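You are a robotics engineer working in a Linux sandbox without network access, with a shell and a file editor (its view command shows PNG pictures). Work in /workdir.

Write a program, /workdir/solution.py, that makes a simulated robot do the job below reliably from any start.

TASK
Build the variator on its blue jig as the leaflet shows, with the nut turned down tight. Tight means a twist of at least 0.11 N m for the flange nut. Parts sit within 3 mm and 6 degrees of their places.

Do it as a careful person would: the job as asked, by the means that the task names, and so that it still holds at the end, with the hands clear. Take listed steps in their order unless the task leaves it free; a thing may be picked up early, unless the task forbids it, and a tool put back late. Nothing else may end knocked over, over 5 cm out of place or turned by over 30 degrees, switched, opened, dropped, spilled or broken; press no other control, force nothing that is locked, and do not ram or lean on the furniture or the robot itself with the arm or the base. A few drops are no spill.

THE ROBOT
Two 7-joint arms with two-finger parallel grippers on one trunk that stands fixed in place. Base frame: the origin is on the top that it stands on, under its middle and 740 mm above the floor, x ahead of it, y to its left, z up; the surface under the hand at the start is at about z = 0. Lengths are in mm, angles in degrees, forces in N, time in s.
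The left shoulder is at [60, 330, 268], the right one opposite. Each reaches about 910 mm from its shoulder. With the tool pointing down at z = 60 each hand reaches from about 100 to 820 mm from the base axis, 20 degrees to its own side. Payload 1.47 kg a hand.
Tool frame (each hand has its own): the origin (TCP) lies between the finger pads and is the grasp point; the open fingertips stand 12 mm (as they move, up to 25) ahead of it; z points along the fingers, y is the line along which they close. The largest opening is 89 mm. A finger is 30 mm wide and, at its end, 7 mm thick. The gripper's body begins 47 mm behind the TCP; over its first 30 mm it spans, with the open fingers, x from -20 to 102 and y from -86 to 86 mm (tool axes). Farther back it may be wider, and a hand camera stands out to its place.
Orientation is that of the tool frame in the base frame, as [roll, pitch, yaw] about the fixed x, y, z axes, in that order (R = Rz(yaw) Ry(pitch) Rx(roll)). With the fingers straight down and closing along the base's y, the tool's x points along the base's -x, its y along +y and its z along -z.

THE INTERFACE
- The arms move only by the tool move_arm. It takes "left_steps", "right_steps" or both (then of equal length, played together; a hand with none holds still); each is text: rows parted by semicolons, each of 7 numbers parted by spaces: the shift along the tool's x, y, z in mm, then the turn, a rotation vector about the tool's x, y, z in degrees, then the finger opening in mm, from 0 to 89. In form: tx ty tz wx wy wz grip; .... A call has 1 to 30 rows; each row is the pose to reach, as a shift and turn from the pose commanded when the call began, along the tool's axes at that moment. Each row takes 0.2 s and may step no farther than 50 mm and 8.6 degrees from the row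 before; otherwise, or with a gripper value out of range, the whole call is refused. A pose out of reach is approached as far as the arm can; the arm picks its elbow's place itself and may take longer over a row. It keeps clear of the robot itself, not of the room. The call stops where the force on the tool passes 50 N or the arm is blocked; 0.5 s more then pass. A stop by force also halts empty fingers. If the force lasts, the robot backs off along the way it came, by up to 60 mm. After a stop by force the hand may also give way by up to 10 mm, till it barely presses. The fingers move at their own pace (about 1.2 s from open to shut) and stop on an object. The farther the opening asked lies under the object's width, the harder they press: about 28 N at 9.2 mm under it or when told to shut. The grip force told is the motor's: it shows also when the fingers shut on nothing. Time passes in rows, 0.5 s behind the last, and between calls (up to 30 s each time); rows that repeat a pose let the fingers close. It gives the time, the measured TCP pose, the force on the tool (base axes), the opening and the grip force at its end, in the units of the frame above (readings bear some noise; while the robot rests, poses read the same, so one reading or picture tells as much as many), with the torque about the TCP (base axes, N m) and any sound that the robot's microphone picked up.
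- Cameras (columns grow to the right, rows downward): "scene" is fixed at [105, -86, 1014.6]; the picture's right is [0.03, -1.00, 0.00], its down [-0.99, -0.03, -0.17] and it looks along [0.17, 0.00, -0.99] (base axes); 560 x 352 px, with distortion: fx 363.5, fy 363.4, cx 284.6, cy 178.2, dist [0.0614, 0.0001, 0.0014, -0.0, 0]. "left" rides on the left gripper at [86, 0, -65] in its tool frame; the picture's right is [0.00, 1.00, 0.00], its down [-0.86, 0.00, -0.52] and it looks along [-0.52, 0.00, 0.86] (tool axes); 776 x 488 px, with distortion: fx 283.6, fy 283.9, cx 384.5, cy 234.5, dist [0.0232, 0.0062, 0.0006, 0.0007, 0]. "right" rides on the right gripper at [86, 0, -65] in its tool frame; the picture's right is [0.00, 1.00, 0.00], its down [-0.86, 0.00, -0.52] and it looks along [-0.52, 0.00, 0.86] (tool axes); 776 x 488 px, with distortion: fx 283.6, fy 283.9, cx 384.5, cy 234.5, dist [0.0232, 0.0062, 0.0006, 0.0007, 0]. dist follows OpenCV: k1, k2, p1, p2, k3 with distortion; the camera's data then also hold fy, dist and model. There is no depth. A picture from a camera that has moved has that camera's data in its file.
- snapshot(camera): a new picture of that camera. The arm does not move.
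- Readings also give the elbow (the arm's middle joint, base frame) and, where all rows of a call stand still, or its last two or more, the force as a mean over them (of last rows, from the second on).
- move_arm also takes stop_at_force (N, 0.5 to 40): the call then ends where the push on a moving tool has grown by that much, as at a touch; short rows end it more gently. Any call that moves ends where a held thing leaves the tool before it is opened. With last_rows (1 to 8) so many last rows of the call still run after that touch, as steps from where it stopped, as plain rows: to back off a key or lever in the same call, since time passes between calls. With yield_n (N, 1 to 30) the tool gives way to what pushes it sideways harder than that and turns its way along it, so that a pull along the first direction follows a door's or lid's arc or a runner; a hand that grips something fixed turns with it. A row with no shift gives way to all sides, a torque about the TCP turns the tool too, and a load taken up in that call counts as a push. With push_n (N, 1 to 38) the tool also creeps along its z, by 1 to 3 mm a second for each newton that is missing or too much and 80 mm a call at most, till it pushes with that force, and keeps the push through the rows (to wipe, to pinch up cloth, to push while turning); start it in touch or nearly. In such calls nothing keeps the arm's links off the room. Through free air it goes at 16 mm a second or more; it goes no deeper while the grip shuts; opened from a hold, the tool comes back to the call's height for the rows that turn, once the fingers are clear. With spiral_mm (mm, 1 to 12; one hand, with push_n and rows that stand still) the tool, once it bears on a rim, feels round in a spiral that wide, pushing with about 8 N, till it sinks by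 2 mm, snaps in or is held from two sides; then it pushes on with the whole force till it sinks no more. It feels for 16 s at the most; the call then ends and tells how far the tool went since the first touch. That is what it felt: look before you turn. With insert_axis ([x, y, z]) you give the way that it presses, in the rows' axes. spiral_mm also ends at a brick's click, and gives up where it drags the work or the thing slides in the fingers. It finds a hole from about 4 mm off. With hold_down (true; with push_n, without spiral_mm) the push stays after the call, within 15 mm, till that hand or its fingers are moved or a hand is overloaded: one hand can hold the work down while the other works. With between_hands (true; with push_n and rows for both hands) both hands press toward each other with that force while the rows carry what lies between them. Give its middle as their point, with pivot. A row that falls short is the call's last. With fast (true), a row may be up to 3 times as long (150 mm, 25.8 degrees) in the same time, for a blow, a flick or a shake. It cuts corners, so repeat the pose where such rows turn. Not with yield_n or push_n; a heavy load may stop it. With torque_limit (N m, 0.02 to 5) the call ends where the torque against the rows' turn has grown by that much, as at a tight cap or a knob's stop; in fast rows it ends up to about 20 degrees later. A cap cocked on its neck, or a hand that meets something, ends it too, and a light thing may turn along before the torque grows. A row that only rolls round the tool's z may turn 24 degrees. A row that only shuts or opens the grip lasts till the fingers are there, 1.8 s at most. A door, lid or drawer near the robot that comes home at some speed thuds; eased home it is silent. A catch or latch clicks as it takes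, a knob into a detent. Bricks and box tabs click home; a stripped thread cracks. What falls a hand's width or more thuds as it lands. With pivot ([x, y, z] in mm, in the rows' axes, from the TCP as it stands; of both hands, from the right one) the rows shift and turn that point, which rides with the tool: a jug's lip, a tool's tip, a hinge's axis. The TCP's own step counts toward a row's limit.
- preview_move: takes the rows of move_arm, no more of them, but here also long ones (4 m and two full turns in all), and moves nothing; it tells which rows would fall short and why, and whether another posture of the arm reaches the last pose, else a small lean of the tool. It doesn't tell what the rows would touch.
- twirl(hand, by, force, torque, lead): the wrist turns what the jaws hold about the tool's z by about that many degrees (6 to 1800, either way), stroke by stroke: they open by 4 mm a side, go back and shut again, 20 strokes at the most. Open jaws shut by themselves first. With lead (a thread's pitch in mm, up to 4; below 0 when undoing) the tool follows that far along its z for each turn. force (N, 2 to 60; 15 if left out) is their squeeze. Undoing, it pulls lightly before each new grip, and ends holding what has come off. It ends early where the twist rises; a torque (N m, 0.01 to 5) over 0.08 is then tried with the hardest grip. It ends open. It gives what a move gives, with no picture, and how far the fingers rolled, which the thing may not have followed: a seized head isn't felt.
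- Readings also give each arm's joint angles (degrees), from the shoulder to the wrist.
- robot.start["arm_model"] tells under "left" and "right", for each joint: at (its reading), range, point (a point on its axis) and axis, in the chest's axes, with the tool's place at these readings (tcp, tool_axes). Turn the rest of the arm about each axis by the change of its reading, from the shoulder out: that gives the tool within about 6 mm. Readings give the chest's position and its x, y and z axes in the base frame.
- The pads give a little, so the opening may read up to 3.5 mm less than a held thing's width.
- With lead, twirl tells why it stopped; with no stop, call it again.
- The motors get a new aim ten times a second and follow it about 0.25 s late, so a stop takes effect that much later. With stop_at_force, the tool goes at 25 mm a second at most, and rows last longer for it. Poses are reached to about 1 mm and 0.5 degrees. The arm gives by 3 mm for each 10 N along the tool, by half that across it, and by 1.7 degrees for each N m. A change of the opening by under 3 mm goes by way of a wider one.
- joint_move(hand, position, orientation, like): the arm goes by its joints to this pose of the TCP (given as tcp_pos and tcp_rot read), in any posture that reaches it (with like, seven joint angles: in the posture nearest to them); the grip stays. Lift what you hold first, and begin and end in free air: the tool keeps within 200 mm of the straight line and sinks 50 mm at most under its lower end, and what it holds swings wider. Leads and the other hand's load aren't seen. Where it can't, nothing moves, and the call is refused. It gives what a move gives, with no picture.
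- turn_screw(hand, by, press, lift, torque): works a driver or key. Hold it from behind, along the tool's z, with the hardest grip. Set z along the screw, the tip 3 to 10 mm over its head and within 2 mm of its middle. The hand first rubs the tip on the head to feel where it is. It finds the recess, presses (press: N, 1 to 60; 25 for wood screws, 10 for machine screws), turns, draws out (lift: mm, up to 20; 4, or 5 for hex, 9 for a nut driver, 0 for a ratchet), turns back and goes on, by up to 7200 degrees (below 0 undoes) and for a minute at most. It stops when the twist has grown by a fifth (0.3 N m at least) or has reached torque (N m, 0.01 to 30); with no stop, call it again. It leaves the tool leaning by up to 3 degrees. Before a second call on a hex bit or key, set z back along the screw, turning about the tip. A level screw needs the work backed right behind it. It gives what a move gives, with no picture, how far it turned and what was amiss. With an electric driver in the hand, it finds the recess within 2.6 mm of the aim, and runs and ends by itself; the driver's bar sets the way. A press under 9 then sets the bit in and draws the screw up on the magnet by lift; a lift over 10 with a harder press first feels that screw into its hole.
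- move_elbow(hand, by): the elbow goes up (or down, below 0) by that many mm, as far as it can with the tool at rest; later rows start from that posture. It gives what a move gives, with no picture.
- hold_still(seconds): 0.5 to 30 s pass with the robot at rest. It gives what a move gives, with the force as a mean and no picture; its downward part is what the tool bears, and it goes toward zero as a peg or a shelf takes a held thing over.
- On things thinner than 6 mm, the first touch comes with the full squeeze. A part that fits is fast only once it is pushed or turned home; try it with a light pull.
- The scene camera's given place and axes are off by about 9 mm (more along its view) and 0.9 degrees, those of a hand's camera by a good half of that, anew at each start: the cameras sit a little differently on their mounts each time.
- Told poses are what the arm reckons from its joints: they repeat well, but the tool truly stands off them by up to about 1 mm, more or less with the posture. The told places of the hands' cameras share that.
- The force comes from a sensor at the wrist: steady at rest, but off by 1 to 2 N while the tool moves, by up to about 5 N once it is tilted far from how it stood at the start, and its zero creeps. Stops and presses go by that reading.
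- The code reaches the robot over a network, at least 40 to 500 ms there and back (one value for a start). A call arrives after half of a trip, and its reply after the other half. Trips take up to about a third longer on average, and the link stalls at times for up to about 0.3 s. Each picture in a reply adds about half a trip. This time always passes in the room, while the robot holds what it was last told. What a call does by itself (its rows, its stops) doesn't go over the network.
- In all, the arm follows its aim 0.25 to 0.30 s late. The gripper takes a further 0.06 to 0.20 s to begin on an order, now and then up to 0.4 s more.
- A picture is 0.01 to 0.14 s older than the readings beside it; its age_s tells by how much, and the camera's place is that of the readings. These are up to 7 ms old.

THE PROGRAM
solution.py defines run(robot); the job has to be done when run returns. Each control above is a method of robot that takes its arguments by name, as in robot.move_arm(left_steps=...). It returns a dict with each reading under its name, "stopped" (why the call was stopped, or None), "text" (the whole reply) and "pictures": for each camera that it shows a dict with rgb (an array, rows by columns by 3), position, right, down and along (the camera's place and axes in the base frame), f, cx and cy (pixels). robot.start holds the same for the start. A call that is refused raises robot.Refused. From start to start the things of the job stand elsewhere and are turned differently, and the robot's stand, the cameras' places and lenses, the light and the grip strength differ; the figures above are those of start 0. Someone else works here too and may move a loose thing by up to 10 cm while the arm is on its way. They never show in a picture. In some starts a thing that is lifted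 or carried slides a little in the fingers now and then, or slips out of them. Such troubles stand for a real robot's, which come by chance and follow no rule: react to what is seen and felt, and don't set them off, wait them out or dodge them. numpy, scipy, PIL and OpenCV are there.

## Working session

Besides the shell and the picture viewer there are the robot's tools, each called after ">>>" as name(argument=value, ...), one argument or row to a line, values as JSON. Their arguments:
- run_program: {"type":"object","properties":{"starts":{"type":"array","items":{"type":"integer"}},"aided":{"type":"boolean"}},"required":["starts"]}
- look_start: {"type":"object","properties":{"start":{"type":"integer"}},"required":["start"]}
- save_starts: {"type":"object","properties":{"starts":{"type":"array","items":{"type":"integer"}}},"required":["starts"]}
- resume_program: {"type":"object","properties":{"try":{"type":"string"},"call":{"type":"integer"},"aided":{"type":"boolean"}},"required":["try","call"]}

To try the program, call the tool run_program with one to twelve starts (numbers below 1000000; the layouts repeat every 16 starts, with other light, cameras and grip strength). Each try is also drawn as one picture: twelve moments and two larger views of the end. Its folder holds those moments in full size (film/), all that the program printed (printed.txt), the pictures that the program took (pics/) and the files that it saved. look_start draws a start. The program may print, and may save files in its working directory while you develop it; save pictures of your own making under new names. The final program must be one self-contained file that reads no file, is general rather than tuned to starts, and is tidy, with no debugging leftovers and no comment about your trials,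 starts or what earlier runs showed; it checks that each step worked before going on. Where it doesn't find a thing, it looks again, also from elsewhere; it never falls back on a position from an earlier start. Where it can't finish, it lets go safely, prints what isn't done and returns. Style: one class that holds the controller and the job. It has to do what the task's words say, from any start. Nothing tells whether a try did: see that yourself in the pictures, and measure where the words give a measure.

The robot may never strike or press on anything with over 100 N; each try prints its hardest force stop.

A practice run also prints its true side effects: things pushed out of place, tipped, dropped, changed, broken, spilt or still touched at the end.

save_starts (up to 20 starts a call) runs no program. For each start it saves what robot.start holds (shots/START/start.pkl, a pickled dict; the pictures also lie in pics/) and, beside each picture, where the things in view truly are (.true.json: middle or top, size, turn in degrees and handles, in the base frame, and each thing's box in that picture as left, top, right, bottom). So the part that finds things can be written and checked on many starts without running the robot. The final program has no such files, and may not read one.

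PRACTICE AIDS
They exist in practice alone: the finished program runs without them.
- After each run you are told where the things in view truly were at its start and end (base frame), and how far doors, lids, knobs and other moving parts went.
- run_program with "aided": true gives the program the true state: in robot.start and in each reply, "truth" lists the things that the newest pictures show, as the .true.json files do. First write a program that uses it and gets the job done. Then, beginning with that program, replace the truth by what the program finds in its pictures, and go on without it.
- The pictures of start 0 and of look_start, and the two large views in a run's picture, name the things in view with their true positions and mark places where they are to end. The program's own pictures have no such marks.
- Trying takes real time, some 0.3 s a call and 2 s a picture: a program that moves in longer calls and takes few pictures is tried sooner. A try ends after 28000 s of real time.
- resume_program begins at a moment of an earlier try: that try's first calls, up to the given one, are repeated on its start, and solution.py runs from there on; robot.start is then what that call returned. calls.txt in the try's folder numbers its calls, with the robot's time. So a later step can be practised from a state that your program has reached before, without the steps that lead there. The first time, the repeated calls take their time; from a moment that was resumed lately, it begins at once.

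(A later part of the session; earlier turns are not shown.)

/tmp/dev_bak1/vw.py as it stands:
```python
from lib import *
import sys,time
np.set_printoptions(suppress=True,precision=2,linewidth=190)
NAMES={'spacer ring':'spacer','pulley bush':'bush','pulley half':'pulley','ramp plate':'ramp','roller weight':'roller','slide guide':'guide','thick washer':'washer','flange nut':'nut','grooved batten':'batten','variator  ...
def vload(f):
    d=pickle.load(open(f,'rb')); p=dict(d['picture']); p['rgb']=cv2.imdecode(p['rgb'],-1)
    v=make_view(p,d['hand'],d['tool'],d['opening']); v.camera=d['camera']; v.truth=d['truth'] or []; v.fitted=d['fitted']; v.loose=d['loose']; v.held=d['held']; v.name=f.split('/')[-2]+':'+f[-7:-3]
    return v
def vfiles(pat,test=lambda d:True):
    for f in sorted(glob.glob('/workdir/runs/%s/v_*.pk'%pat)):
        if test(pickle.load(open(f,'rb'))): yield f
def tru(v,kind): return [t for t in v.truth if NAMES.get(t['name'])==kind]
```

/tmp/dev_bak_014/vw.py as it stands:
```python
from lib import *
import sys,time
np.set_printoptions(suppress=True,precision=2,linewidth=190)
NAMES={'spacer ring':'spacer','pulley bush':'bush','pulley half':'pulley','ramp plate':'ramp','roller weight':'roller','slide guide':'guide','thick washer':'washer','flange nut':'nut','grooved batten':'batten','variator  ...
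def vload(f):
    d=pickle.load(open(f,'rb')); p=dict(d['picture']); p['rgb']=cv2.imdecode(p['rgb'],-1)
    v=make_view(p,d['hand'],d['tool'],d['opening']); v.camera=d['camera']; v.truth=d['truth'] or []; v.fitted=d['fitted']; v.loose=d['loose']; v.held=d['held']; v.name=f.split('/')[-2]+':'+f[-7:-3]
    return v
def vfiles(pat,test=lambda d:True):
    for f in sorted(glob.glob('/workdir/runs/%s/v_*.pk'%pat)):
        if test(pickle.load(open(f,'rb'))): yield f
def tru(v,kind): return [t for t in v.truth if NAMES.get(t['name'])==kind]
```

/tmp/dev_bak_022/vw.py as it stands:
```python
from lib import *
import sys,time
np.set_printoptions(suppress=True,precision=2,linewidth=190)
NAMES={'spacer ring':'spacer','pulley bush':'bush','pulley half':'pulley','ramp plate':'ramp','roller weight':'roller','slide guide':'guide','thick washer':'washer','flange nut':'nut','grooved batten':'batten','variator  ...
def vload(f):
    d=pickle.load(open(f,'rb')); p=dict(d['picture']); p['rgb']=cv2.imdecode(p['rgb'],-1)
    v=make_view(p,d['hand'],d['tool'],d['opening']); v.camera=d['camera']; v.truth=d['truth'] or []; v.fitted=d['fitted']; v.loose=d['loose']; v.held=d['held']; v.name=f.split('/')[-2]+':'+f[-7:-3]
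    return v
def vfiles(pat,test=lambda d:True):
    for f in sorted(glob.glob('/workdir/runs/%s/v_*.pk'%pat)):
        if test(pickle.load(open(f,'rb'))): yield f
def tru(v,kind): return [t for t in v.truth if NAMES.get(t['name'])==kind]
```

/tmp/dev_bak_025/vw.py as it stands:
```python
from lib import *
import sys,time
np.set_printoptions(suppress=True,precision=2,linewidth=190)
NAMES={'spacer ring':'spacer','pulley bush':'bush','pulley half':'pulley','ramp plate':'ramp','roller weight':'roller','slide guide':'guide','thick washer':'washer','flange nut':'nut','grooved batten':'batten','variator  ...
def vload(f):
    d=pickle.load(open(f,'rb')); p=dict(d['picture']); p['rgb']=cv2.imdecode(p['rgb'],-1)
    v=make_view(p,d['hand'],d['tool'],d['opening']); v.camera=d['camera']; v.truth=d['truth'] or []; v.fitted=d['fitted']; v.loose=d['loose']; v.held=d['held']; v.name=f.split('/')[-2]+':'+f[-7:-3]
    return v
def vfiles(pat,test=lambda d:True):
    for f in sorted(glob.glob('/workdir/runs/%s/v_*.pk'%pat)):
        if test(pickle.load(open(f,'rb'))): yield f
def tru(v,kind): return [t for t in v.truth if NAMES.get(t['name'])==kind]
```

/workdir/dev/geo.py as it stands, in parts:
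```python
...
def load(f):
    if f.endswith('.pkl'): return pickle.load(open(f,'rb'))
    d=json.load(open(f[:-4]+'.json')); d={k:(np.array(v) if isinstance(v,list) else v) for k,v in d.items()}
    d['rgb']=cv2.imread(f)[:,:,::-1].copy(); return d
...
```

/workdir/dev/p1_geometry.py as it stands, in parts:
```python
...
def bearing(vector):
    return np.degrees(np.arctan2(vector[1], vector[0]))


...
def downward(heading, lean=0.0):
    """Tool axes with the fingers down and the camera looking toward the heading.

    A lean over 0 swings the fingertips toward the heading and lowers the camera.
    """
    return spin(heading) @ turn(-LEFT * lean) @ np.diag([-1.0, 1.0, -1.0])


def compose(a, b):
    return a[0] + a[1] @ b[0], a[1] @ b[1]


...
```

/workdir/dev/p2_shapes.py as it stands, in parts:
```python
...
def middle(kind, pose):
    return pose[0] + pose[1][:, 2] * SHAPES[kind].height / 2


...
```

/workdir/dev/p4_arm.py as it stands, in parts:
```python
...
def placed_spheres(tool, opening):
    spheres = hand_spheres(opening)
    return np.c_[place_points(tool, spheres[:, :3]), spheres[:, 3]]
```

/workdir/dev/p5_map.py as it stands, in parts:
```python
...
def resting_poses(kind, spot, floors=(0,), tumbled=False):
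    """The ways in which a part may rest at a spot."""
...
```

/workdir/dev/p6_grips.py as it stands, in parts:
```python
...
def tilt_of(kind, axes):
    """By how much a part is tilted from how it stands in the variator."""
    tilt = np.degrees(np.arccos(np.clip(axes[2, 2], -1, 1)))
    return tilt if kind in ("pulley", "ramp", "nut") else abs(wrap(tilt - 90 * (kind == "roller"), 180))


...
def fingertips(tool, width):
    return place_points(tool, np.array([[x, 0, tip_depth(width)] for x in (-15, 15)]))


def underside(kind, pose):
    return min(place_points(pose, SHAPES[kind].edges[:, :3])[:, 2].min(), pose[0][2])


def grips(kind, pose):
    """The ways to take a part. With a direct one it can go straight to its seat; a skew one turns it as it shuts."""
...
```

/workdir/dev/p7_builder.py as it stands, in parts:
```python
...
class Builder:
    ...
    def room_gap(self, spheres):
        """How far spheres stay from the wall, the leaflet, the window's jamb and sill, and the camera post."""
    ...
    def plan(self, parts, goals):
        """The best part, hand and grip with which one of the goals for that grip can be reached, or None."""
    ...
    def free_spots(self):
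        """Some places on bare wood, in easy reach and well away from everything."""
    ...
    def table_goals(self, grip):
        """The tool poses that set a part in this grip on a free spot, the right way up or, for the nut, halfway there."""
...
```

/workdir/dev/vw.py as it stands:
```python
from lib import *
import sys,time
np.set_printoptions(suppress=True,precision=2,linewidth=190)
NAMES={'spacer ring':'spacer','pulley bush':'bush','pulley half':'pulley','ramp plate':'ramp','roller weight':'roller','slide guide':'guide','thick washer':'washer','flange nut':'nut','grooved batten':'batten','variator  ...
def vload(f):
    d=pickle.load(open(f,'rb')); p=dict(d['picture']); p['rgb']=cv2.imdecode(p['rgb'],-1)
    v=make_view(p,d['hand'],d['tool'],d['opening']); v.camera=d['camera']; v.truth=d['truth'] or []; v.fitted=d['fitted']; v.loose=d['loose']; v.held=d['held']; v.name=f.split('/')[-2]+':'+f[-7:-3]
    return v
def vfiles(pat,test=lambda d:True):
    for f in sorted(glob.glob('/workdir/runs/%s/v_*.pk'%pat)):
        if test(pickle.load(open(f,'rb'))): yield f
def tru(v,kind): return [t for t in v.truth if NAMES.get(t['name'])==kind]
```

View /workdir/dev/a.png

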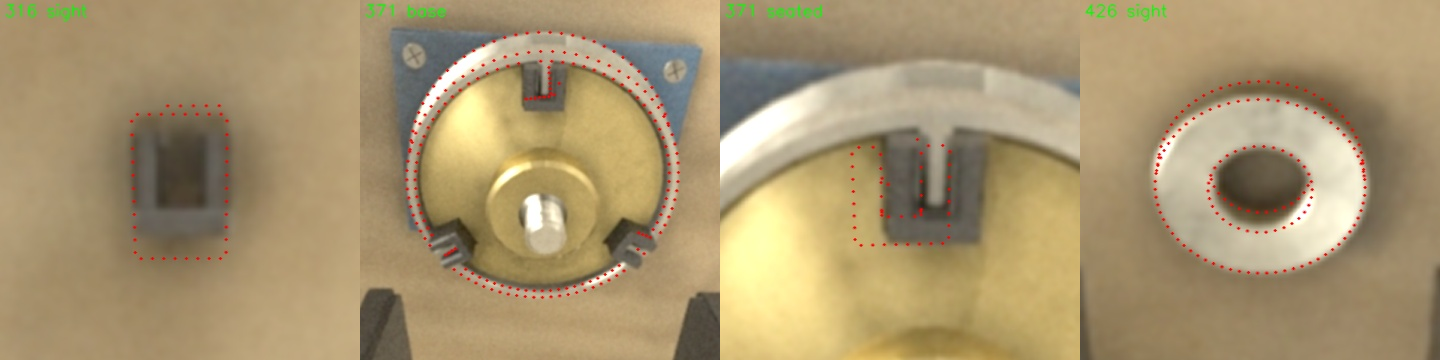

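```bash
cd /workdir/dev; sed -n '/^42[6-9] /p' ../runs/027_start48/log.txt | cut -c1-170; sed -n '/^14[0-2] /p;/^13[89] /p' ../runs/027_start33/log.txt | cut -c1-170;  echo; for r in ../runs/02[67]*; do grep -A3 "sight washer" $r/log.txt | grep -A1 " mv .* 2[56]\.[0-9]*\] " | head -0; awk '/sight washer/{k=4} k&&k--==1' $r/log.txt | grep " 2[56]\.[0-9]*\] " | cut -d' ' -f3- | cut -c1-130; done; cat > t47.py <<'E'
from vw import *
Builder.note=lambda s,*a,**k:None
r,jig,L=pickle.load(open('census0.pk','rb'))
r.jamb=jig.pose[0][0]-130
b=Builder(Record(start=pickle.load(open(f'/workdir/shots/0/start.pkl','rb')))); b.room,b.fitted=r,[jig]
for kind in ('guide','bush'):
  pose=resting_poses(kind,np.array([423,-216,0.]),tumbled=True)[-3]; b.loose=[Record(kind=kind,pose=pose)]; b.spots=b.free_spots()
  print(kind,tilt_of(kind,pose[1]))
  for g in grips(kind,pose):
    if abs(g.hold[1][1,2])<.05 and g.cost<30:
      best=[]
      for lean in (0, 10, -15, 20, -25, 30, -30, -45, -60, -70):
        tool = np.zeros(3), downward(0, lean); p=compose(tool,g.hold); low = min(underside(kind, p), fingertips(tool, g.width)[:, 2].min() - 1)
        best.append((round(tilt_of(kind,p[1])),lean,round(underside(kind,p)-low,1)))
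      if min(best)[0]<12 and bearing(g.tool[1][:,0])>0: print('lean %.0f'%np.degrees(np.arcsin(-g.tool[1][2,0])),middle(kind,g.hold),min(best),len(b.table_goals(g)),'gap %.0f'%b.room_gap(placed_spheres(g.tool,g.opening)), 'low %.0f'%(placed_spheres(g.tool,g.opening)@[0,0,1,-1]).min())
  p=b.plan(b.loose,b.table_goals); print(p and p.cost)
E
python t47.py
```

```text
426 849s sight washer [391.19 -154.21 2.25] 10.00 0.79
427 851s mv right [391.19 -154.21 58.05] [-0.19 0.21 -0.15] [-0.50 -0.60 0.70] 36.50 
428 853s mv right [391.19 -154.21 26.07] [-0.49 0.11 0.33] [-0.50 -0.70 0.70] 36.50 
429 855s mv right [391.19 -154.21 26.07] [0.21 0.61 2.63] [-0.60 -1.00 1.40] 15.60 stopped in row 1 (right hand): the held thing left the tool; the commanded pose is now 
429 855s MISSED 15.60
138 248s mv right [382.60 -43.81 93.58] [0.00 0.01 -0.08] [0.10 0.20 -0.40] 32.80 
139 250s mv right [382.60 -43.81 49.47] [-0.20 -0.19 0.13] [0.60 0.20 -0.10] 32.80 
140 252s mv right [382.60 -43.81 49.47] [-0.10 -0.19 0.03] [0.60 0.00 -0.10] 23.90 
141 253s mv right [382.60 -43.81 69.47] [-0.60 -0.49 -0.27] [0.00 0.10 -0.30] 12.00 
142 254s mv right [382.60 -43.81 144.42] [-0.30 -0.49 -71.92] [-0.10 1.00 -0.90] 12.00 stopped in row 2 (right hand): the held thing left the tool; the commanded pose is 
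142 254s LOST bush [382.30 -44.30 72.50] 12.00

mv left [186.11 31.30 26.34] [0.19 0.50 0.06] [0.00 0.50 -0.10] 27.60 
mv right [130.17 109.84 26.09] [0.03 -0.24 0.01] [0.60 -0.60 0.90] 28.10 
mv left [132.02 -143.71 26.47] [-0.02 -0.19 0.03] [-0.10 -0.80 -0.70] 27.90 
mv right [337.70 -153.62 26.05] [-0.40 -0.28 -0.55] [-0.20 0.90 -0.50] 27.20 
mv left [490.85 -17.78 25.73] [-0.05 -0.12 -0.23] [0.00 0.60 0.20] 27.50 
mv right [269.66 132.77 26.23] [0.14 0.13 0.17] [-0.10 -0.40 0.40] 28.10 
mv right [397.39 -63.44 26.06] [0.01 0.14 2.34] [-0.60 -0.60 0.60] 15.70 stopped in row 1 (right hand): the held thing left the to
mv right [400.27 -68.46 26.05] [0.13 0.16 2.15] [-0.70 -0.40 0.40] 15.70 stopped in row 1 (right hand): the held thing left the to
mv right [399.51 -73.06 26.02] [-0.51 -0.44 -0.12] [-0.60 -0.40 1.00] 28.00 
mv left [186.05 31.81 25.94] [-0.25 -0.11 -0.14] [-0.40 0.70 -0.70] 28.00 
mv left [132.18 -143.45 25.97] [-0.28 0.15 0.03] [-0.10 -0.80 -0.30] 27.30 
mv right [312.01 -224.92 26.23] [-0.31 0.02 0.37] [0.20 -0.40 0.40] 27.60 
mv right [398.39 -62.87 25.85] [-0.39 -0.23 -0.35] [-0.60 -0.30 0.50] 28.00 
mv right [391.19 -154.21 26.07] [0.21 0.61 2.63] [-0.60 -1.00 1.40] 15.60 stopped in row 1 (right hand): the held thing left the t
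mv right [389.99 -148.11 25.63] [-0.29 -0.09 0.17] [-0.10 -0.40 1.30] 27.60 
mv right [478.56 -221.27 26.55] [-0.46 -0.23 -0.15] [0.30 -0.10 0.30] 27.50 
mv right [387.44 -119.54 26.12] [-0.14 0.04 -0.02] [-0.50 0.60 -0.10] 27.30 
mv right [172.58 -45.53 26.10] [0.22 -0.17 0.10] [0.00 -0.40 0.60] 27.30 
guide 90.0
lean 10 [-0.    0.   23.52] (10, -70, np.float64(6.1)) 0 gap 88 low 2
lean 10 [ 9.    0.   21.93] (10, -70, np.float64(15.1)) 0 gap 83 low 2
lean 10 [12.5   0.   21.31] (10, -70, np.float64(18.6)) 0 gap 81 low 2
lean 20 [ 9.    0.   22.84] (0, -70, np.float64(15.7)) 0 gap 86 low 2
lean 20 [12.5   0.   21.56] (0, -70, np.float64(19.5)) 0 gap 83 low 2
lean 30 [ 9.    0.   23.71] (0, -60, np.float64(14.0)) 0 gap 89 low 3
lean 30 [12.5   0.   21.69] (0, -60, np.float64(18.0)) 0 gap 87 low 3
lean -60 [-12.5    0.    20.77] (0, 30, np.float64(9.8)) 0 gap 20 low 2
lean -70 [-12.5    0.    19.15] (0, 20, np.float64(7.3)) 0 gap -1 low 2
lean 10 [-0.   -0.   23.52] (10, -70, np.float64(6.1)) 0 gap 89 low 2
lean 10 [ 9.   -0.   21.93] (10, -70, np.float64(15.1)) 0 gap 82 low 2
lean 10 [12.5   0.   21.31] (10, -70, np.float64(18.6)) 0 gap 79 low 2
lean 20 [ 9.   -0.   22.84] (0, -70, np.float64(15.7)) 0 gap 85 low 2
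lean 20 [12.5  -0.   21.56] (0, -70, np.float64(19.5)) 0 gap 82 low 2
lean 30 [ 9.   -0.   23.71] (0, -60, np.float64(14.0)) 0 gap 89 low 3
lean 30 [12.5  -0.   21.69] (0, -60, np.float64(18.0)) 0 gap 86 low 3
lean -60 [-12.5    0.    20.77] (0, 30, np.float64(9.8)) 0 gap 1 low 2
lean -70 [-12.5    0.    19.15] (0, 20, np.float64(7.3)) 0 gap -23 low 2
lean 10 [-0.    0.   23.52] (10, -70, np.float64(6.1)) 0 gap 91 low 2
lean 10 [ 9.    0.   21.93] (10, -70, np.float64(15.1)) 0 gap 83 low 2
lean 10 [12.5   0.   21.31] (10, -70, np.float64(18.6)) 0 gap 80 low 2
lean 20 [ 9.    0.   22.84] (0, -70, np.float64(15.7)) 0 gap 86 low 2
lean 20 [12.5   0.   21.56] (0, -70, np.float64(19.5)) 0 gap 83 low 2
lean 30 [12.5   0.   21.69] (0, -60, np.float64(18.0)) 0 gap 87 low 3
lean 10 [ 0.   -0.   23.52] (10, -70, np.float64(6.1)) 0 gap 88 low 2
lean 10 [ 9.    0.   21.93] (10, -70, np.float64(15.1)) 0 gap 86 low 2
lean 10 [12.5  -0.   21.31] (10, -70, np.float64(18.6)) 0 gap 85 low 2
lean 20 [ 9.   -0.   22.84] (0, -70, np.float64(15.7)) 0 gap 88 low 2
lean 20 [12.5  -0.   21.56] (0, -70, np.float64(19.5)) 0 gap 88 low 2
lean 30 [12.5   0.   21.69] (0, -60, np.float64(18.0)) 0 gap 89 low 3
lean 10 [-0.   -0.   23.52] (10, -70, np.float64(6.1)) 0 gap 88 low 2
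lean 10 [ 9.    0.   21.93] (10, -70, np.float64(15.1)) 0 gap 84 low 2
lean 10 [12.5   0.   21.31] (10, -70, np.float64(18.6)) 0 gap 82 low 2
lean 20 [ 9.   -0.   22.84] (0, -70, np.float64(15.7)) 0 gap 86 low 2
lean 20 [12.5  -0.   21.56] (0, -70, np.float64(19.5)) 0 gap 85 low 2
lean 30 [ 9.   -0.   23.71] (0, -60, np.float64(14.0)) 0 gap 89 low 3
lean 30 [12.5  -0.   21.69] (0, -60, np.float64(18.0)) 0 gap 88 low 3
lean -60 [-12.5   -0.    20.77] (0, 30, np.float64(9.8)) 0 gap 45 low 2
lean -70 [-12.5   -0.    19.15] (0, 20, np.float64(7.3)) 0 gap 26 low 2
None
bush 90.0
lean 10 [ 0.    0.   17.48] (10, -70, np.float64(0.0)) 0 gap 38 low 3
lean 10 [-9.    0.   19.06] (10, -70, np.float64(0.0)) 0 gap 30 low 3
lean 10 [ 9.    0.   17.39] (10, -70, np.float64(4.5)) 0 gap 46 low 4
lean 10 [-12.5    0.    19.68] (10, -70, np.float64(0.0)) 0 gap 27 low 3
lean 10 [12.5   0.   17.39] (10, -70, np.float64(7.8)) 0 gap 49 low 5
lean 20 [-0.    0.   19.79] (0, -70, np.float64(0.0)) 15 gap 20 low 3
lean 20 [-9.    0.   23.06] (0, -70, np.float64(0.0)) 15 gap 12 low 3
lean 20 [ 9.    0.   17.39] (0, -70, np.float64(6.3)) 15 gap 28 low 4
lean 20 [12.5   0.   17.39] (0, -70, np.float64(9.6)) 0 gap 31 low 5
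lean 30 [ 0.    0.   22.04] (0, -60, np.float64(0.0)) 15 gap 4 low 3
lean 30 [ 9.    0.   17.39] (0, -60, np.float64(5.8)) 15 gap 12 low 4
lean 30 [12.5   0.   17.39] (0, -60, np.float64(8.8)) 0 gap 16 low 5
lean 10 [-0.   -0.   17.48] (10, -70, np.float64(0.0)) 0 gap 45 low 3
lean 10 [-9.   -0.   19.06] (10, -70, np.float64(0.0)) 0 gap 38 low 3
lean 10 [ 9.   -0.   17.39] (10, -70, np.float64(4.5)) 0 gap 52 low 4
lean 10 [-12.5   -0.    19.68] (10, -70, np.float64(0.0)) 0 gap 35 low 3
lean 10 [12.5  -0.   17.39] (10, -70, np.float64(7.8)) 0 gap 55 low 5
lean 20 [-0.    0.   19.79] (0, -70, np.float64(0.0)) 15 gap 28 low 3
lean 20 [-9.    0.   23.06] (0, -70, np.float64(0.0)) 15 gap 21 low 3
lean 20 [ 9.    0.   17.39] (0, -70, np.float64(6.3)) 15 gap 35 low 4
lean 20 [12.5   0.   17.39] (0, -70, np.float64(9.6)) 0 gap 38 low 5
lean 30 [ 0.    0.   22.04] (0, -60, np.float64(0.0)) 15 gap 12 low 3
lean 30 [ 9.   -0.   17.39] (0, -60, np.float64(5.8)) 15 gap 20 low 4
lean 30 [12.5   0.   17.39] (0, -60, np.float64(8.8)) 0 gap 23 low 5
lean -60 [-9.   -0.   17.39] (0, 30, np.float64(0.0)) 15 gap 92 low 4
lean -60 [-12.5   -0.    17.39] (0, 30, np.float64(1.7)) 15 gap 93 low 7
lean -70 [-9.    0.   17.39] (0, 20, np.float64(0.0)) 15 gap 92 low 4
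lean -70 [-12.5    0.    17.39] (0, 20, np.float64(0.0)) 15 gap 93 low 8
lean 10 [ 0.    0.   17.48] (10, -70, np.float64(0.0)) 0 gap 57 low 2
lean 10 [-9.    0.   19.06] (10, -70, np.float64(0.0)) 0 gap 51 low 2
lean 10 [ 9.    0.   17.39] (10, -70, np.float64(4.5)) 0 gap 63 low 4
lean 10 [-12.5    0.    19.68] (10, -70, np.float64(0.0)) 0 gap 49 low 2
lean 10 [12.5   0.   17.39] (10, -70, np.float64(7.8)) 0 gap 65 low 5
lean 20 [ 0.    0.   19.79] (0, -70, np.float64(0.0)) 15 gap 42 low 3
lean 20 [-9.    0.   23.06] (0, -70, np.float64(0.0)) 15 gap 36 low 3
lean 20 [ 9.    0.   17.39] (0, -70, np.float64(6.3)) 15 gap 48 low 4
lean 20 [12.5   0.   17.39] (0, -70, np.float64(9.6)) 0 gap 50 low 5
lean 30 [-0.    0.   22.04] (0, -60, np.float64(0.0)) 15 gap 27 low 3
lean 30 [ 9.    0.   17.39] (0, -60, np.float64(5.8)) 15 gap 34 low 3
lean 30 [12.5   0.   17.39] (0, -60, np.float64(8.8)) 0 gap 36 low 5
lean -60 [-9.    0.   17.39] (0, 30, np.float64(0.0)) 15 gap 89 low 4
lean -60 [-12.5    0.    17.39] (0, 30, np.float64(1.7)) 15 gap 90 low 7
lean -70 [-9.    0.   17.39] (0, 20, np.float64(0.0)) 15 gap 89 low 4
lean -70 [-12.5    0.    17.39] (0, 20, np.float64(0.0)) 15 gap 90 low 7
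lean 10 [-0.    0.   17.48] (10, -70, np.float64(0.0)) 0 gap 73 low 3
lean 10 [-9.    0.   19.06] (10, -70, np.float64(0.0)) 0 gap 69 low 3
lean 10 [ 9.    0.   17.39] (10, -70, np.float64(4.5)) 0 gap 78 low 4
lean 10 [-12.5    0.    19.68] (10, -70, np.float64(0.0)) 0 gap 68 low 3
lean 10 [12.5  -0.   17.39] (10, -70, np.float64(7.8)) 0 gap 80 low 5
lean 20 [ 0.    0.   19.79] (0, -70, np.float64(0.0)) 15 gap 60 low 3
lean 20 [-9.   -0.   23.06] (0, -70, np.float64(0.0)) 15 gap 56 low 3
lean 20 [ 9.   -0.   17.39] (0, -70, np.float64(6.3)) 15 gap 65 low 4
lean 20 [12.5  -0.   17.39] (0, -70, np.float64(9.6)) 0 gap 67 low 5
lean 30 [ 0.    0.   22.04] (0, -60, np.float64(0.0)) 15 gap 48 low 3
lean 30 [ 9.    0.   17.39] (0, -60, np.float64(5.8)) 15 gap 52 low 4
lean 30 [12.5   0.   17.39] (0, -60, np.float64(8.8)) 0 gap 54 low 5
lean -60 [-9.    0.   17.39] (0, 30, np.float64(0.0)) 15 gap 86 low 4
lean -60 [-12.5    0.    17.39] (0, 30, np.float64(1.7)) 15 gap 87 low 7
lean -70 [-9.   -0.   17.39] (0, 20, np.float64(0.0)) 15 gap 86 low 4
lean -70 [-12.5   -0.    17.39] (0, 20, np.float64(0.0)) 15 gap 87 low 8
lean 10 [ 0.    0.   17.48] (10, -70, np.float64(0.0)) 0 gap 81 low 3
lean 10 [-9.   -0.   19.06] (10, -70, np.float64(0.0)) 0 gap 79 low 3
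lean 10 [ 9.    0.   17.39] (10, -70, np.float64(4.5)) 0 gap 84 low 4
lean 10 [-12.5    0.    19.68] (10, -70, np.float64(0.0)) 0 gap 78 low 3
lean 10 [12.5  -0.   17.39] (10, -70, np.float64(7.8)) 0 gap 85 low 5
lean 20 [-0.    0.   19.79] (0, -70, np.float64(0.0)) 15 gap 78 low 3
lean 20 [-9.    0.   23.06] (0, -70, np.float64(0.0)) 15 gap 76 low 3
lean 20 [ 9.   -0.   17.39] (0, -70, np.float64(6.3)) 15 gap 81 low 4
lean 20 [12.5   0.   17.39] (0, -70, np.float64(9.6)) 0 gap 82 low 5
lean 30 [-0.    0.   22.04] (0, -60, np.float64(0.0)) 15 gap 72 low 3
lean 30 [ 9.    0.   17.39] (0, -60, np.float64(5.8)) 15 gap 74 low 4
lean 30 [12.5  -0.   17.39] (0, -60, np.float64(8.8)) 0 gap 76 low 5
36.94387998143462
```

```bash
cd /workdir/dev && wc -l p*.py dev_tail.py && cat mk.sh && cat p1_geometry.py p2_shapes.py
```

```text
  100 p1_geometry.py
  142 p2_shapes.py
  204 p3_vision.py
   76 p4_arm.py
  231 p5_map.py
  102 p6_grips.py
  742 p7_builder.py
    8 pick.py
   61 dev_tail.py
 1666 total
#!/bin/bash
# usage: mk.sh [run call] ; env STOP=n EXP=file
cd /workdir/dev; cat p[1-9]_*.py dev_tail.py > ../solution.py
[ -n "$1" ] && echo "RESUME = ('$1', $2)" >> ../solution.py
[ -n "$STOP" ] && echo "STOP_AFTER = $STOP" >> ../solution.py
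[ -n "$EXP" ] && cat $EXP >> ../solution.py
python -m py_compile ../solution.py && rm -rf ../__pycache__
"""Builds the variator on its jig with a two-armed robot.

Lengths are in mm, angles in degrees. A pose is a pair (position, rotation matrix).
"""
import itertools
from operator import itemgetter
from types import SimpleNamespace as Record

import cv2
import numpy as np
from scipy import ndimage
from scipy.optimize import least_squares
from scipy.spatial.transform import Rotation

HANDS = ("right", "left")
AHEAD, LEFT, UP = np.eye(3)
first = itemgetter(0)


# ---------------------------------------------------------------- geometry

def turn(vector):
    """The rotation matrix of a rotation vector."""
    return Rotation.from_rotvec(np.array(vector, float), degrees=True).as_matrix()


def turn_vector(matrix):
    return Rotation.from_matrix(matrix).as_rotvec(degrees=True)


def spin(angle):
    return turn(UP * angle)


def bearing(vector):
    return np.degrees(np.arctan2(vector[1], vector[0]))


def wrap(angle, period=360.0):
    return (angle + period / 2) % period - period / 2


def length(vectors):
    return np.linalg.norm(vectors, axis=-1)


def unit(vectors):
    return vectors / (length(vectors)[..., None] + 1e-12)


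def apart(a, b):
    """The distance of points as seen from above."""
    return length(np.asarray(a)[..., :2] - np.asarray(b)[..., :2])


def at_height(point, z):
    return np.array([point[0], point[1], z], float)


def downward(heading, lean=0.0):
    """Tool axes with the fingers down and the camera looking toward the heading.

    A lean over 0 swings the fingertips toward the heading and lowers the camera.
    """
    return spin(heading) @ turn(-LEFT * lean) @ np.diag([-1.0, 1.0, -1.0])


def compose(a, b):
    return a[0] + a[1] @ b[0], a[1] @ b[1]


def invert(pose):
    return -pose[1].T @ pose[0], pose[1].T


def raised(pose, by):
    return pose[0] + UP * by, pose[1]


def place_points(pose, points):
    return points @ pose[1].T + pose[0]


def block(centre, top, radius=0.0, half=(0, 0), axes=np.eye(3)):
    return Record(centre=at_height(centre, 0), top=top, radius=radius, half=np.array(half, float), axes=axes)


def rounded_gap(excess):
    """The distance from a box, given how far a point lies beyond it along each axis; below 0 inside it."""
    return length(np.maximum(excess, 0)) + np.minimum(excess.max(-1), 0)


def side_gap(points, body):
    return rounded_gap(abs(((points - body.centre) @ body.axes)[..., :2]) - body.half) - body.radius


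def block_gap(points, body):
    return rounded_gap(np.stack([side_gap(points, body), points[..., 2] - body.top], -1))


# ---------------------------------------------------------------- the parts
# Each shape stands on z = 0 of its own frame. Edges are rows of a point and a tangent;
# "sides" are cylinders (radius, foot, top), whose outline depends on the view.

def ring(radius, z, centre=(0, 0)):
    a = np.linspace(0, 2 * np.pi, int(np.clip(radius * 5, 16, 84)), endpoint=False)
    return np.c_[centre[0] + radius * np.cos(a), centre[1] + radius * np.sin(a), z + 0 * a,
                 -np.sin(a), np.cos(a), 0 * a]


def path(*corners, pitch=1.5):
    rows = []
    for a, b in itertools.pairwise(np.array(corners, float)):
        count = max(1, int(length(b - a) / pitch))
        share = (np.arange(count)[:, None] + 0.5) / count
        rows.append(np.c_[a + share * (b - a), np.tile(unit(b - a), (count, 1))])
    return np.vstack(rows)


def prism(corners, foot, top, pitch=1.5):
    loops = [path(*[(x, y, z) for x, y in corners + corners[:1]], pitch=pitch) for z in (foot, top)]
    return np.vstack(loops + [path((x, y, foot), (x, y, top), pitch=pitch) for x, y in corners])


def repeated(edges, times):
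    return np.vstack([(edges.reshape(-1, 3) @ spin(360 * k / times).T).reshape(-1, 6) for k in range(times)])


def folded(x, y, times):
    """Coordinates along and across the nearest of so many equally spaced spokes."""
    angle = wrap(np.arctan2(y, x), 2 * np.pi / times)
    return np.hypot(x, y) * np.cos(angle), np.hypot(x, y) * np.abs(np.sin(angle))


def tube(radii, height, tone):
    """The radii are those of the rings on its end faces, from the outer wall to the bore."""
    return Record(radius=radii[0], height=height, period=0, tone=tone, mark=(height, *radii),
                  sides=[(radii[0], 0, height)], edges=np.vstack([ring(r, z) for r in radii for z in (0, height)]),
                  solid=lambda x, y, z, r: (r < radii[0]) & (r > radii[-1]))


def jig_shape():
    corners = [(45, 60), (-45, 60), (-45, -60), (45, -60)]
    screws = [ring(4.45, 8.5, (x, y)) for x in (-36, 36) for y in (-51, 51)]
    return Record(radius=50, height=79, period=180, sides=[(15, 8, 16), (7.5, 16, 62), (6, 64, 77)],
                  edges=np.vstack([prism(corners, 0, 7.6, 5), ring(15, 16), ring(7.5, 62), ring(4.6, 79)] + screws),
                  solid=lambda x, y, z, r: ((abs(x) < 45) & (abs(y) < 60) & (z < 7.6)) | ((r < 15) & (z < 16))
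                  | ((r < 7.5) & (z < 62)) | (r < np.minimum(6, 83.6 - z)))


def pulley_shape():
    """A rib lies along x; the roller channels lie 30 degrees to either side of it."""
    def solid(x, y, z, r):
        along, across = folded(x, y, 3)
        return (((r > 12.3) & (r < 17) & (z < 22)) | ((r > 44.2) & (r < 47) & (z > 10) & (z < 28))
                | ((r > 17) & (r < 50) & (z < 10)) | ((r < 45) & (along > 31) & (across < 6) & (z < 18))
                | ((r < 45) & (along > 35) & (across < 2)))

    rib = [path((43, 2, 32), (35, 2, 32), (35, -2, 32), (43, -2, 32)),
           path((41, 6, 18), (31, 6, 18), (31, -6, 18), (41, -6, 18))]
    walls = [(path((20, y, 14.3), (40, y, 14.3), pitch=4).reshape(-1, 3) @ spin(30).T).reshape(-1, 6) for y in (-9, 9)]
    return Record(radius=50, height=33, period=120, tone="plain", mark=(22, 17, 14), sides=[(47, 12, 28)], solid=solid,
                  edges=np.vstack([ring(50, 10), ring(47, 28), ring(44.2, 27.3), ring(17, 22), ring(14, 22),
                                   repeated(np.vstack(rib), 3), repeated(np.vstack(walls), 6)]))


def ramp_shape():
    """A notch lies along x."""
    def solid(x, y, z, r):
        along, across = folded(x, y, 3)
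        plate = (r < 43) & (z < 13 - r / 4) & (z > 10.7 - r / 4) & ~((along > 30.6) & (across < 6.6))
        return np.where(r < 18.4, (r > 7.6) & (z > 6) & (r + z < 38), plate)

    rim = ring(43, 2.3)
    notch = path((42.4, 6.6, 2.3), (30.6, 6.6, 5.2), (30.6, -6.6, 5.2), (42.4, -6.6, 2.3))
    return Record(radius=43, height=21, period=120, tone="plain", mark=(2, 43), sides=[(18.4, 9, 19.5)], solid=solid,
                  edges=np.vstack([rim[folded(*rim[:, :2].T, 3)[1] > 7], repeated(notch, 3), ring(7.6, 21),
                                   ring(18.4, 19.6)]))


def guide_shape():
    """The slot opens toward x."""
    corners = [(-6, -6), (6, -6), (6, -2.5), (-2.45, -2.5), (-2.45, 2.5), (6, 2.5), (6, 6), (-6, 6)]
    return Record(radius=8.5, height=18, period=360, tone="dark", mark=(10,), sides=[], edges=prism(corners, 0.3, 17.7),
                  solid=lambda x, y, z, r: (abs(x) < 6) & (abs(y) < 6) & ((abs(y) > 2.5) | (x < -2.45)))


def nut_shape():
    """A corner lies along x."""
    corners = [tuple(spin(a)[:2, 0] * 10.8) for a in range(0, 360, 60)]
    return Record(radius=11.8, height=13, period=60, tone="plain", mark=(13, 10, 6.3), sides=[],
                  edges=np.vstack([prism(corners, 2.3, 13), ring(6.3, 13), ring(6.3, 0), ring(11.9, 0.2), ring(11.9, 2)]),
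                  solid=lambda x, y, z, r: (r > 6.3) & np.where(z < 2, r < 11.6, folded(y, x, 6)[0] < 9.35))


def batten_shape():
    ridges = [path((x, -115, 13), (x, 115, 13), pitch=12) for x in (-11.8, -7.4, 7.4, 11.8)]
    return Record(radius=117, height=13, period=180, sides=[],
                  edges=np.vstack([prism([(22, 115), (-22, 115), (-22, -115), (22, -115)], 0, 8, 6)] + ridges),
                  solid=lambda x, y, z, r: (abs(x) < 22) & (abs(y) < 115) & ((z < 8) | (abs(abs(x) - 9.6) < 2.2)))


SHAPES = {
    "jig": jig_shape(),
    "batten": batten_shape(),
    "spacer": tube((16.7, 8.45), 6, "plain"),
    "bush": tube((11.9, 8.5), 40, "plain"),
    "pulley": pulley_shape(),
    "roller": tube((9, 6, 3.1), 14, "blue"),
    "ramp": ramp_shape(),
    "guide": guide_shape(),
    "washer": tube((13.8, 6.85), 4.6, "plain"),
    "nut": nut_shape(),
}


def is_inside(kind, points):
    x, y, z = np.moveaxis(points, -1, 0)
    return (z > 0) & (z < SHAPES[kind].height) & SHAPES[kind].solid(x, y, z, np.hypot(x, y))


def middle(kind, pose):
    return pose[0] + pose[1][:, 2] * SHAPES[kind].height / 2


def centred(kind, centre, axes):
    """The pose of a part with its middle at this place."""
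    return centre - axes[:, 2] * SHAPES[kind].height / 2, axes


def blocks_of(kind, pose):
    """Upright blocks with rounded corners that enclose a thing."""
    shape, centre, axis = SHAPES[kind], middle(kind, pose), pose[1][:, 2]
    if kind == "jig":
        return [block(centre, 8, half=(45, 60), axes=pose[1]), block(centre, 16, 15), block(centre, 79, 7.5)]
    if abs(axis[2]) > 0.9 and kind not in ("guide", "batten"):
        return [block(centre, centre[2] + shape.height / 2, shape.radius)]
    axes = spin(bearing(pose[1][:, 0] if abs(axis[2]) > 0.9 else axis))
    reach = abs((place_points(pose, shape.edges[:, :3]) - centre) @ axes).max(0)
    return [block(centre, centre[2] + reach[2], half=reach[:2], axes=axes)]
```

```bash
cd /workdir/dev && cat p3_vision.py
```

```text
# ---------------------------------------------------------------- pictures

WOOD = np.float32([110, 90, 60])


def tip_depth(opening):
    """How far the fingertips stand ahead of the TCP."""
    return np.sqrt(55.0 ** 2 - ((opening - 17) / 2) ** 2) - 29.5


def pack(image):
    return np.int16(np.clip(image, -32, 32) * 1000)


def sample(packed, pixels):
    """A packed image's values at a two-dimensional array of pixel positions."""
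    return cv2.remap(packed, pixels.astype(np.float32), None, cv2.INTER_LINEAR) * np.float32(0.001)


def make_view(picture, hand, tool, opening):
    """A picture with its camera, its tones as against the wood's and its fields of edge directions."""
    axes = Rotation.from_matrix(np.array([picture[k] for k in ("right", "down", "along")], float).T).as_matrix()
    told, colours = (np.array(picture["position"], float), axes), picture["rgb"][..., :3] + np.float32(4)
    view = Record(size=np.array(colours.shape[1::-1]), hand=hand, tool=tool, opening=opening, told=told, camera=told,
                  focal=np.array([picture["f"], picture.get("fy", picture["f"])]),
                  centre=np.array([picture["cx"], picture["cy"]]), dist=picture.get("dist", np.zeros(5)))
    table = np.stack(np.meshgrid(np.arange(50, 490, 6), np.arange(-480, 330, 6), 0), -1)[:, :, 0]
    columns, rows = project(view, table)[in_sight(view, table)].astype(int).T
    wood = np.median(colours[rows, columns] if len(rows) > 100 else colours.reshape(-1, 3), axis=0)
    tones = np.sqrt(cv2.GaussianBlur(colours / wood, (0, 0), 0.6) * WOOD)
    field = edge_field(tones)
    view.tones, view.fields = pack(tones), (pack(field), pack(cv2.GaussianBlur(field, (0, 0), 1.0) * 1.2))
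    return view


def shades_at(view, pixels):
    """The colours at these pixels, as multiples of the wood's."""
    return sample(view.tones, pixels) ** 2 / WOOD


def edge_field(tones):
    """At each pixel the edge's strength (up to 1) and its doubled direction, as a vector."""
    gx, gy = (cv2.Sobel(tones, cv2.CV_32F, k, 1 - k, scale=1 / 8) for k in (1, 0))
    xx, xy, yy = (gx * gx).sum(2), (gx * gy).sum(2), (gy * gy).sum(2)
    return np.dstack([xx - yy, 2 * xy]) / (xx + yy + 0.25 ** 2)[..., None]


def remounted(view, mount):
    """The camera's pose with a shift and a turn on its mount."""
    return compose(view.told, (mount[:3], turn(mount[3:])))


def project(view, points):
    position, axes = view.camera
    local = (points - position) @ axes
    depth = np.maximum(local[..., 2], 1e-3)
    x, y = np.clip(local[..., 0] / depth, -3, 3), np.clip(local[..., 1] / depth, -3, 3)
    k1, k2, p1, p2, k3 = view.dist
    r2 = x * x + y * y
    gain = 1 + r2 * (k1 + r2 * (k2 + r2 * k3))
    return np.stack([x * gain + 2 * p1 * x * y + p2 * (r2 + 2 * x * x),
                     y * gain + 2 * p2 * x * y + p1 * (r2 + 2 * y * y)], -1) * view.focal + view.centre


def in_sight(view, points, margin=3):
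    """Which points lie in the picture and not behind the hand's own fingers."""
    pixels = project(view, points)
    seen = ((pixels > margin) & (pixels < view.size - [margin + 1, 50])).all(-1)
    if view.tool is not None:
        eye = place_points(invert(view.tool), view.camera[0])
        ray = place_points(invert(view.tool), points) - eye
        tip = tip_depth(view.opening)
        for out, behind in ((0, -1), (3, -1), (7.5, -1), (13, 7), (20, 24), (30, 30), (42, 36)):
            share = (view.opening / 2 + out - eye[1] * np.sign(ray[..., 1])) / (abs(ray[..., 1]) + 1e-6)
            x, z = eye[0] + share * ray[..., 0], eye[2] + share * ray[..., 2]
            seen &= ~((share < 1) & (abs(x) < 18) & (z < tip - behind))
    return seen


def visible_edges(view, kind, pose, others=()):
    """The edge points of a part that the camera sees, in the part's frame, and their normals in the picture."""
    shape = SHAPES[kind]
    eye = place_points(invert(pose), view.camera[0])
    edges = [shape.edges]
    for radius, foot, top in shape.sides:
        if apart(eye, UP) > radius * 1.5:
            for side in (-1, 1):
                x, y = spin(bearing(eye) + side * np.degrees(np.arccos(radius / apart(eye, UP))))[:2, 0] * radius
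                edges.append(path((x, y, foot), (x, y, top)))
    points, tangents = np.hsplit(np.vstack(edges), 2)
    rays = points[:, None] + unit(eye - points)[:, None] * np.geomspace(0.8, 90, 36)[:, None]
    seen = ~is_inside(kind, rays).any(1)
    for other, place in others:
        seen &= ~is_inside(other, place_points(compose(invert(place), pose), rays)).any(1)
    world = place_points(pose, points)
    along = project(view, world + tangents @ pose[1].T) - project(view, world)
    seen &= in_sight(view, world) & (length(along) > 0.3 * view.focal[0] / length(eye))
    return points[seen], unit(along[seen])[:, ::-1] * [-1, 1]


def support(view, kind, pose, shifts=np.zeros((1, 3)), others=(), coarse=False):
    """How well the picture's edges follow the part's (up to 1) for each shift, and on how many points."""
    points, normals = visible_edges(view, kind, pose, others)
    if len(points) < 8:
        return np.zeros(len(shifts)), 0
    found = sample(view.fields[coarse], project(view, place_points(pose, points) + shifts[:, None]))
    doubled = np.c_[normals[:, 0] ** 2 - normals[:, 1] ** 2, 2 * normals.prod(1)]
    return (found * doubled).sum(2).mean(1), len(points)


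def score(views, kind, pose, shifts=np.zeros((1, 3)), others=(), coarse=False):
    results = [support(view, kind, pose, shifts, others, coarse) for view in views]
    return sum(value * count for value, count in results) / max(20, sum(count for _, count in results))


def match_edges(view, kind, pose, reach, others=()):
    """For each visible edge point the nearest strong edge across it: points, pixels, normals, weights."""
    points, normals = visible_edges(view, kind, pose, others)
    if not len(points):
        return points, normals, normals, np.zeros(0)
    pixels = project(view, place_points(pose, points))
    steps = np.arange(-reach - 0.5, reach + 0.6, 0.25)
    across = pixels[:, None] + steps[:, None] * normals[:, None]
    profile = sum(sample(view.tones, across + k * normals[:, None, ::-1] * [-1, 1]) for k in (-1, 0, 1)) / 3
    slope, steps = length(profile[:, 4:] - profile[:, :-4]), steps[2:-2]
    slope = ndimage.gaussian_filter1d(slope, 1.5, axis=1, mode="nearest")
    peaks = (slope[:, 1:-1] >= slope[:, :-2]) & (slope[:, 1:-1] > slope[:, 2:])
    merit = peaks * np.sqrt(slope[:, 1:-1]) * np.exp(-(steps[1:-1] / reach) ** 2)
    best, rows = merit.argmax(1) + 1, np.arange(len(points))
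    before, peak, after = (slope[rows, best + k] for k in (-1, 0, 1))
    offset = steps[best] + 0.125 * (before - after) / np.minimum(before - 2 * peak + after, -1e-6)
    weights = peaks.any(1) * peak ** 2 / (peak ** 2 + 0.5 ** 2)
    return points, pixels + np.clip(offset, -reach, reach)[:, None] * normals, normals, weights


def misfit(view, match, pose):
    """The robustly weighted distances of a part's edge points from their matches."""
    points, pixels, normals, weights = match
    error = ((project(view, place_points(pose, points)) - pixels) * normals).sum(1) / 0.4
    return np.sign(error) * np.sqrt(weights * np.log1p(error ** 2))


def refine(views, kind, pose, freedom, others=(), reaches=(3, 2, 1.5), frame=np.eye(3)):
    """Fits a part's pose to the edges; freedom is the likely shift and turn along each axis of the frame."""
    free = np.flatnonzero(freedom)
    centre, axes = middle(kind, pose), pose[1]

    def moved(values):
        change = np.zeros(6)
        change[free] = values * np.array(freedom)[free]
        return centred(kind, centre + frame @ change[:3], turn(frame @ change[3:]) @ axes)

    def residuals(values):
        return np.concatenate([misfit(v, m, moved(values)) for v, m in zip(views, matches)] + [values])

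    values = np.zeros(len(free))
    for reach in reaches:
        matches = [match_edges(view, kind, moved(values), reach, others) for view in views]
        values = least_squares(residuals, values, method="lm", xtol=1e-3, ftol=1e-4).x
    return moved(values)


def search(views, kind, poses, span, others=()):
    """The best fit near any of the poses, shifted on the level by up to span: (score, pose)."""
    step = 1.5 * min(length(view.camera[0] - poses[0][0]) for view in views) / views[0].focal[0]
    offsets = np.linspace(-span, span, 1 + 2 * int(np.ceil(span / step)))
    shifts = np.array([(x, y, 0) for x in offsets for y in offsets])
    rough = []
    for pose in poses:
        scores = score(views, kind, pose, shifts, others, coarse=True)
        rough.append((scores.max(), (pose[0] + shifts[scores.argmax()], pose[1])))
    fits = []
    for _, pose in sorted(rough, key=first, reverse=True)[:3]:
        round_about = SHAPES[kind].period == 0 and abs(pose[1][2, 2]) > 0.9
        pose = refine(views, kind, pose, [2, 2, 0, 0, 0, 0 if round_about else 8], others, (2.5, 1.5))
        fits.append((score(views, kind, pose, others=others)[0], pose))
    return max(fits, key=first)


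def fit_mount(views, jig):
    """How the camera truly sits on its hand, and the jig's pose, from pictures of the jig."""
    sights = []
    for view in views:
        view.camera = view.told
        if in_sight(view, jig[0]) and length(view.camera[0] - jig[0]) < 400:
            _, pose = search([view], "jig", [raised(jig, z) for z in range(-18, 19, 6)], 20)
            pose = refine([view], "jig", pose, [3, 3, 6, 1, 1, 2], reaches=(4, 3, 2, 1.5))
            if score([view], "jig", pose)[0] > 0.45:
                sights.append((view, compose(invert(view.told), pose)))
    if len(sights) < 3:
        return None

    def residuals(values):
        errors = [values[:6] / [5, 5, 5, 0.6, 0.6, 0.6]]
        for view, relative in sights:
            place, axes = compose(remounted(view, values[:6]), relative)
            error = np.r_[place - at_height(values[6:8], 0), turn_vector(axes @ spin(-values[8]))]
            errors.append(error * 400 / length(relative[0]))
        return np.concatenate(errors)

    values = least_squares(residuals, np.r_[np.zeros(6), jig[0][:2], bearing(jig[1][:, 0])], loss="soft_l1").x
    return values[:6], (at_height(values[6:8], 0), spin(values[8]))
```

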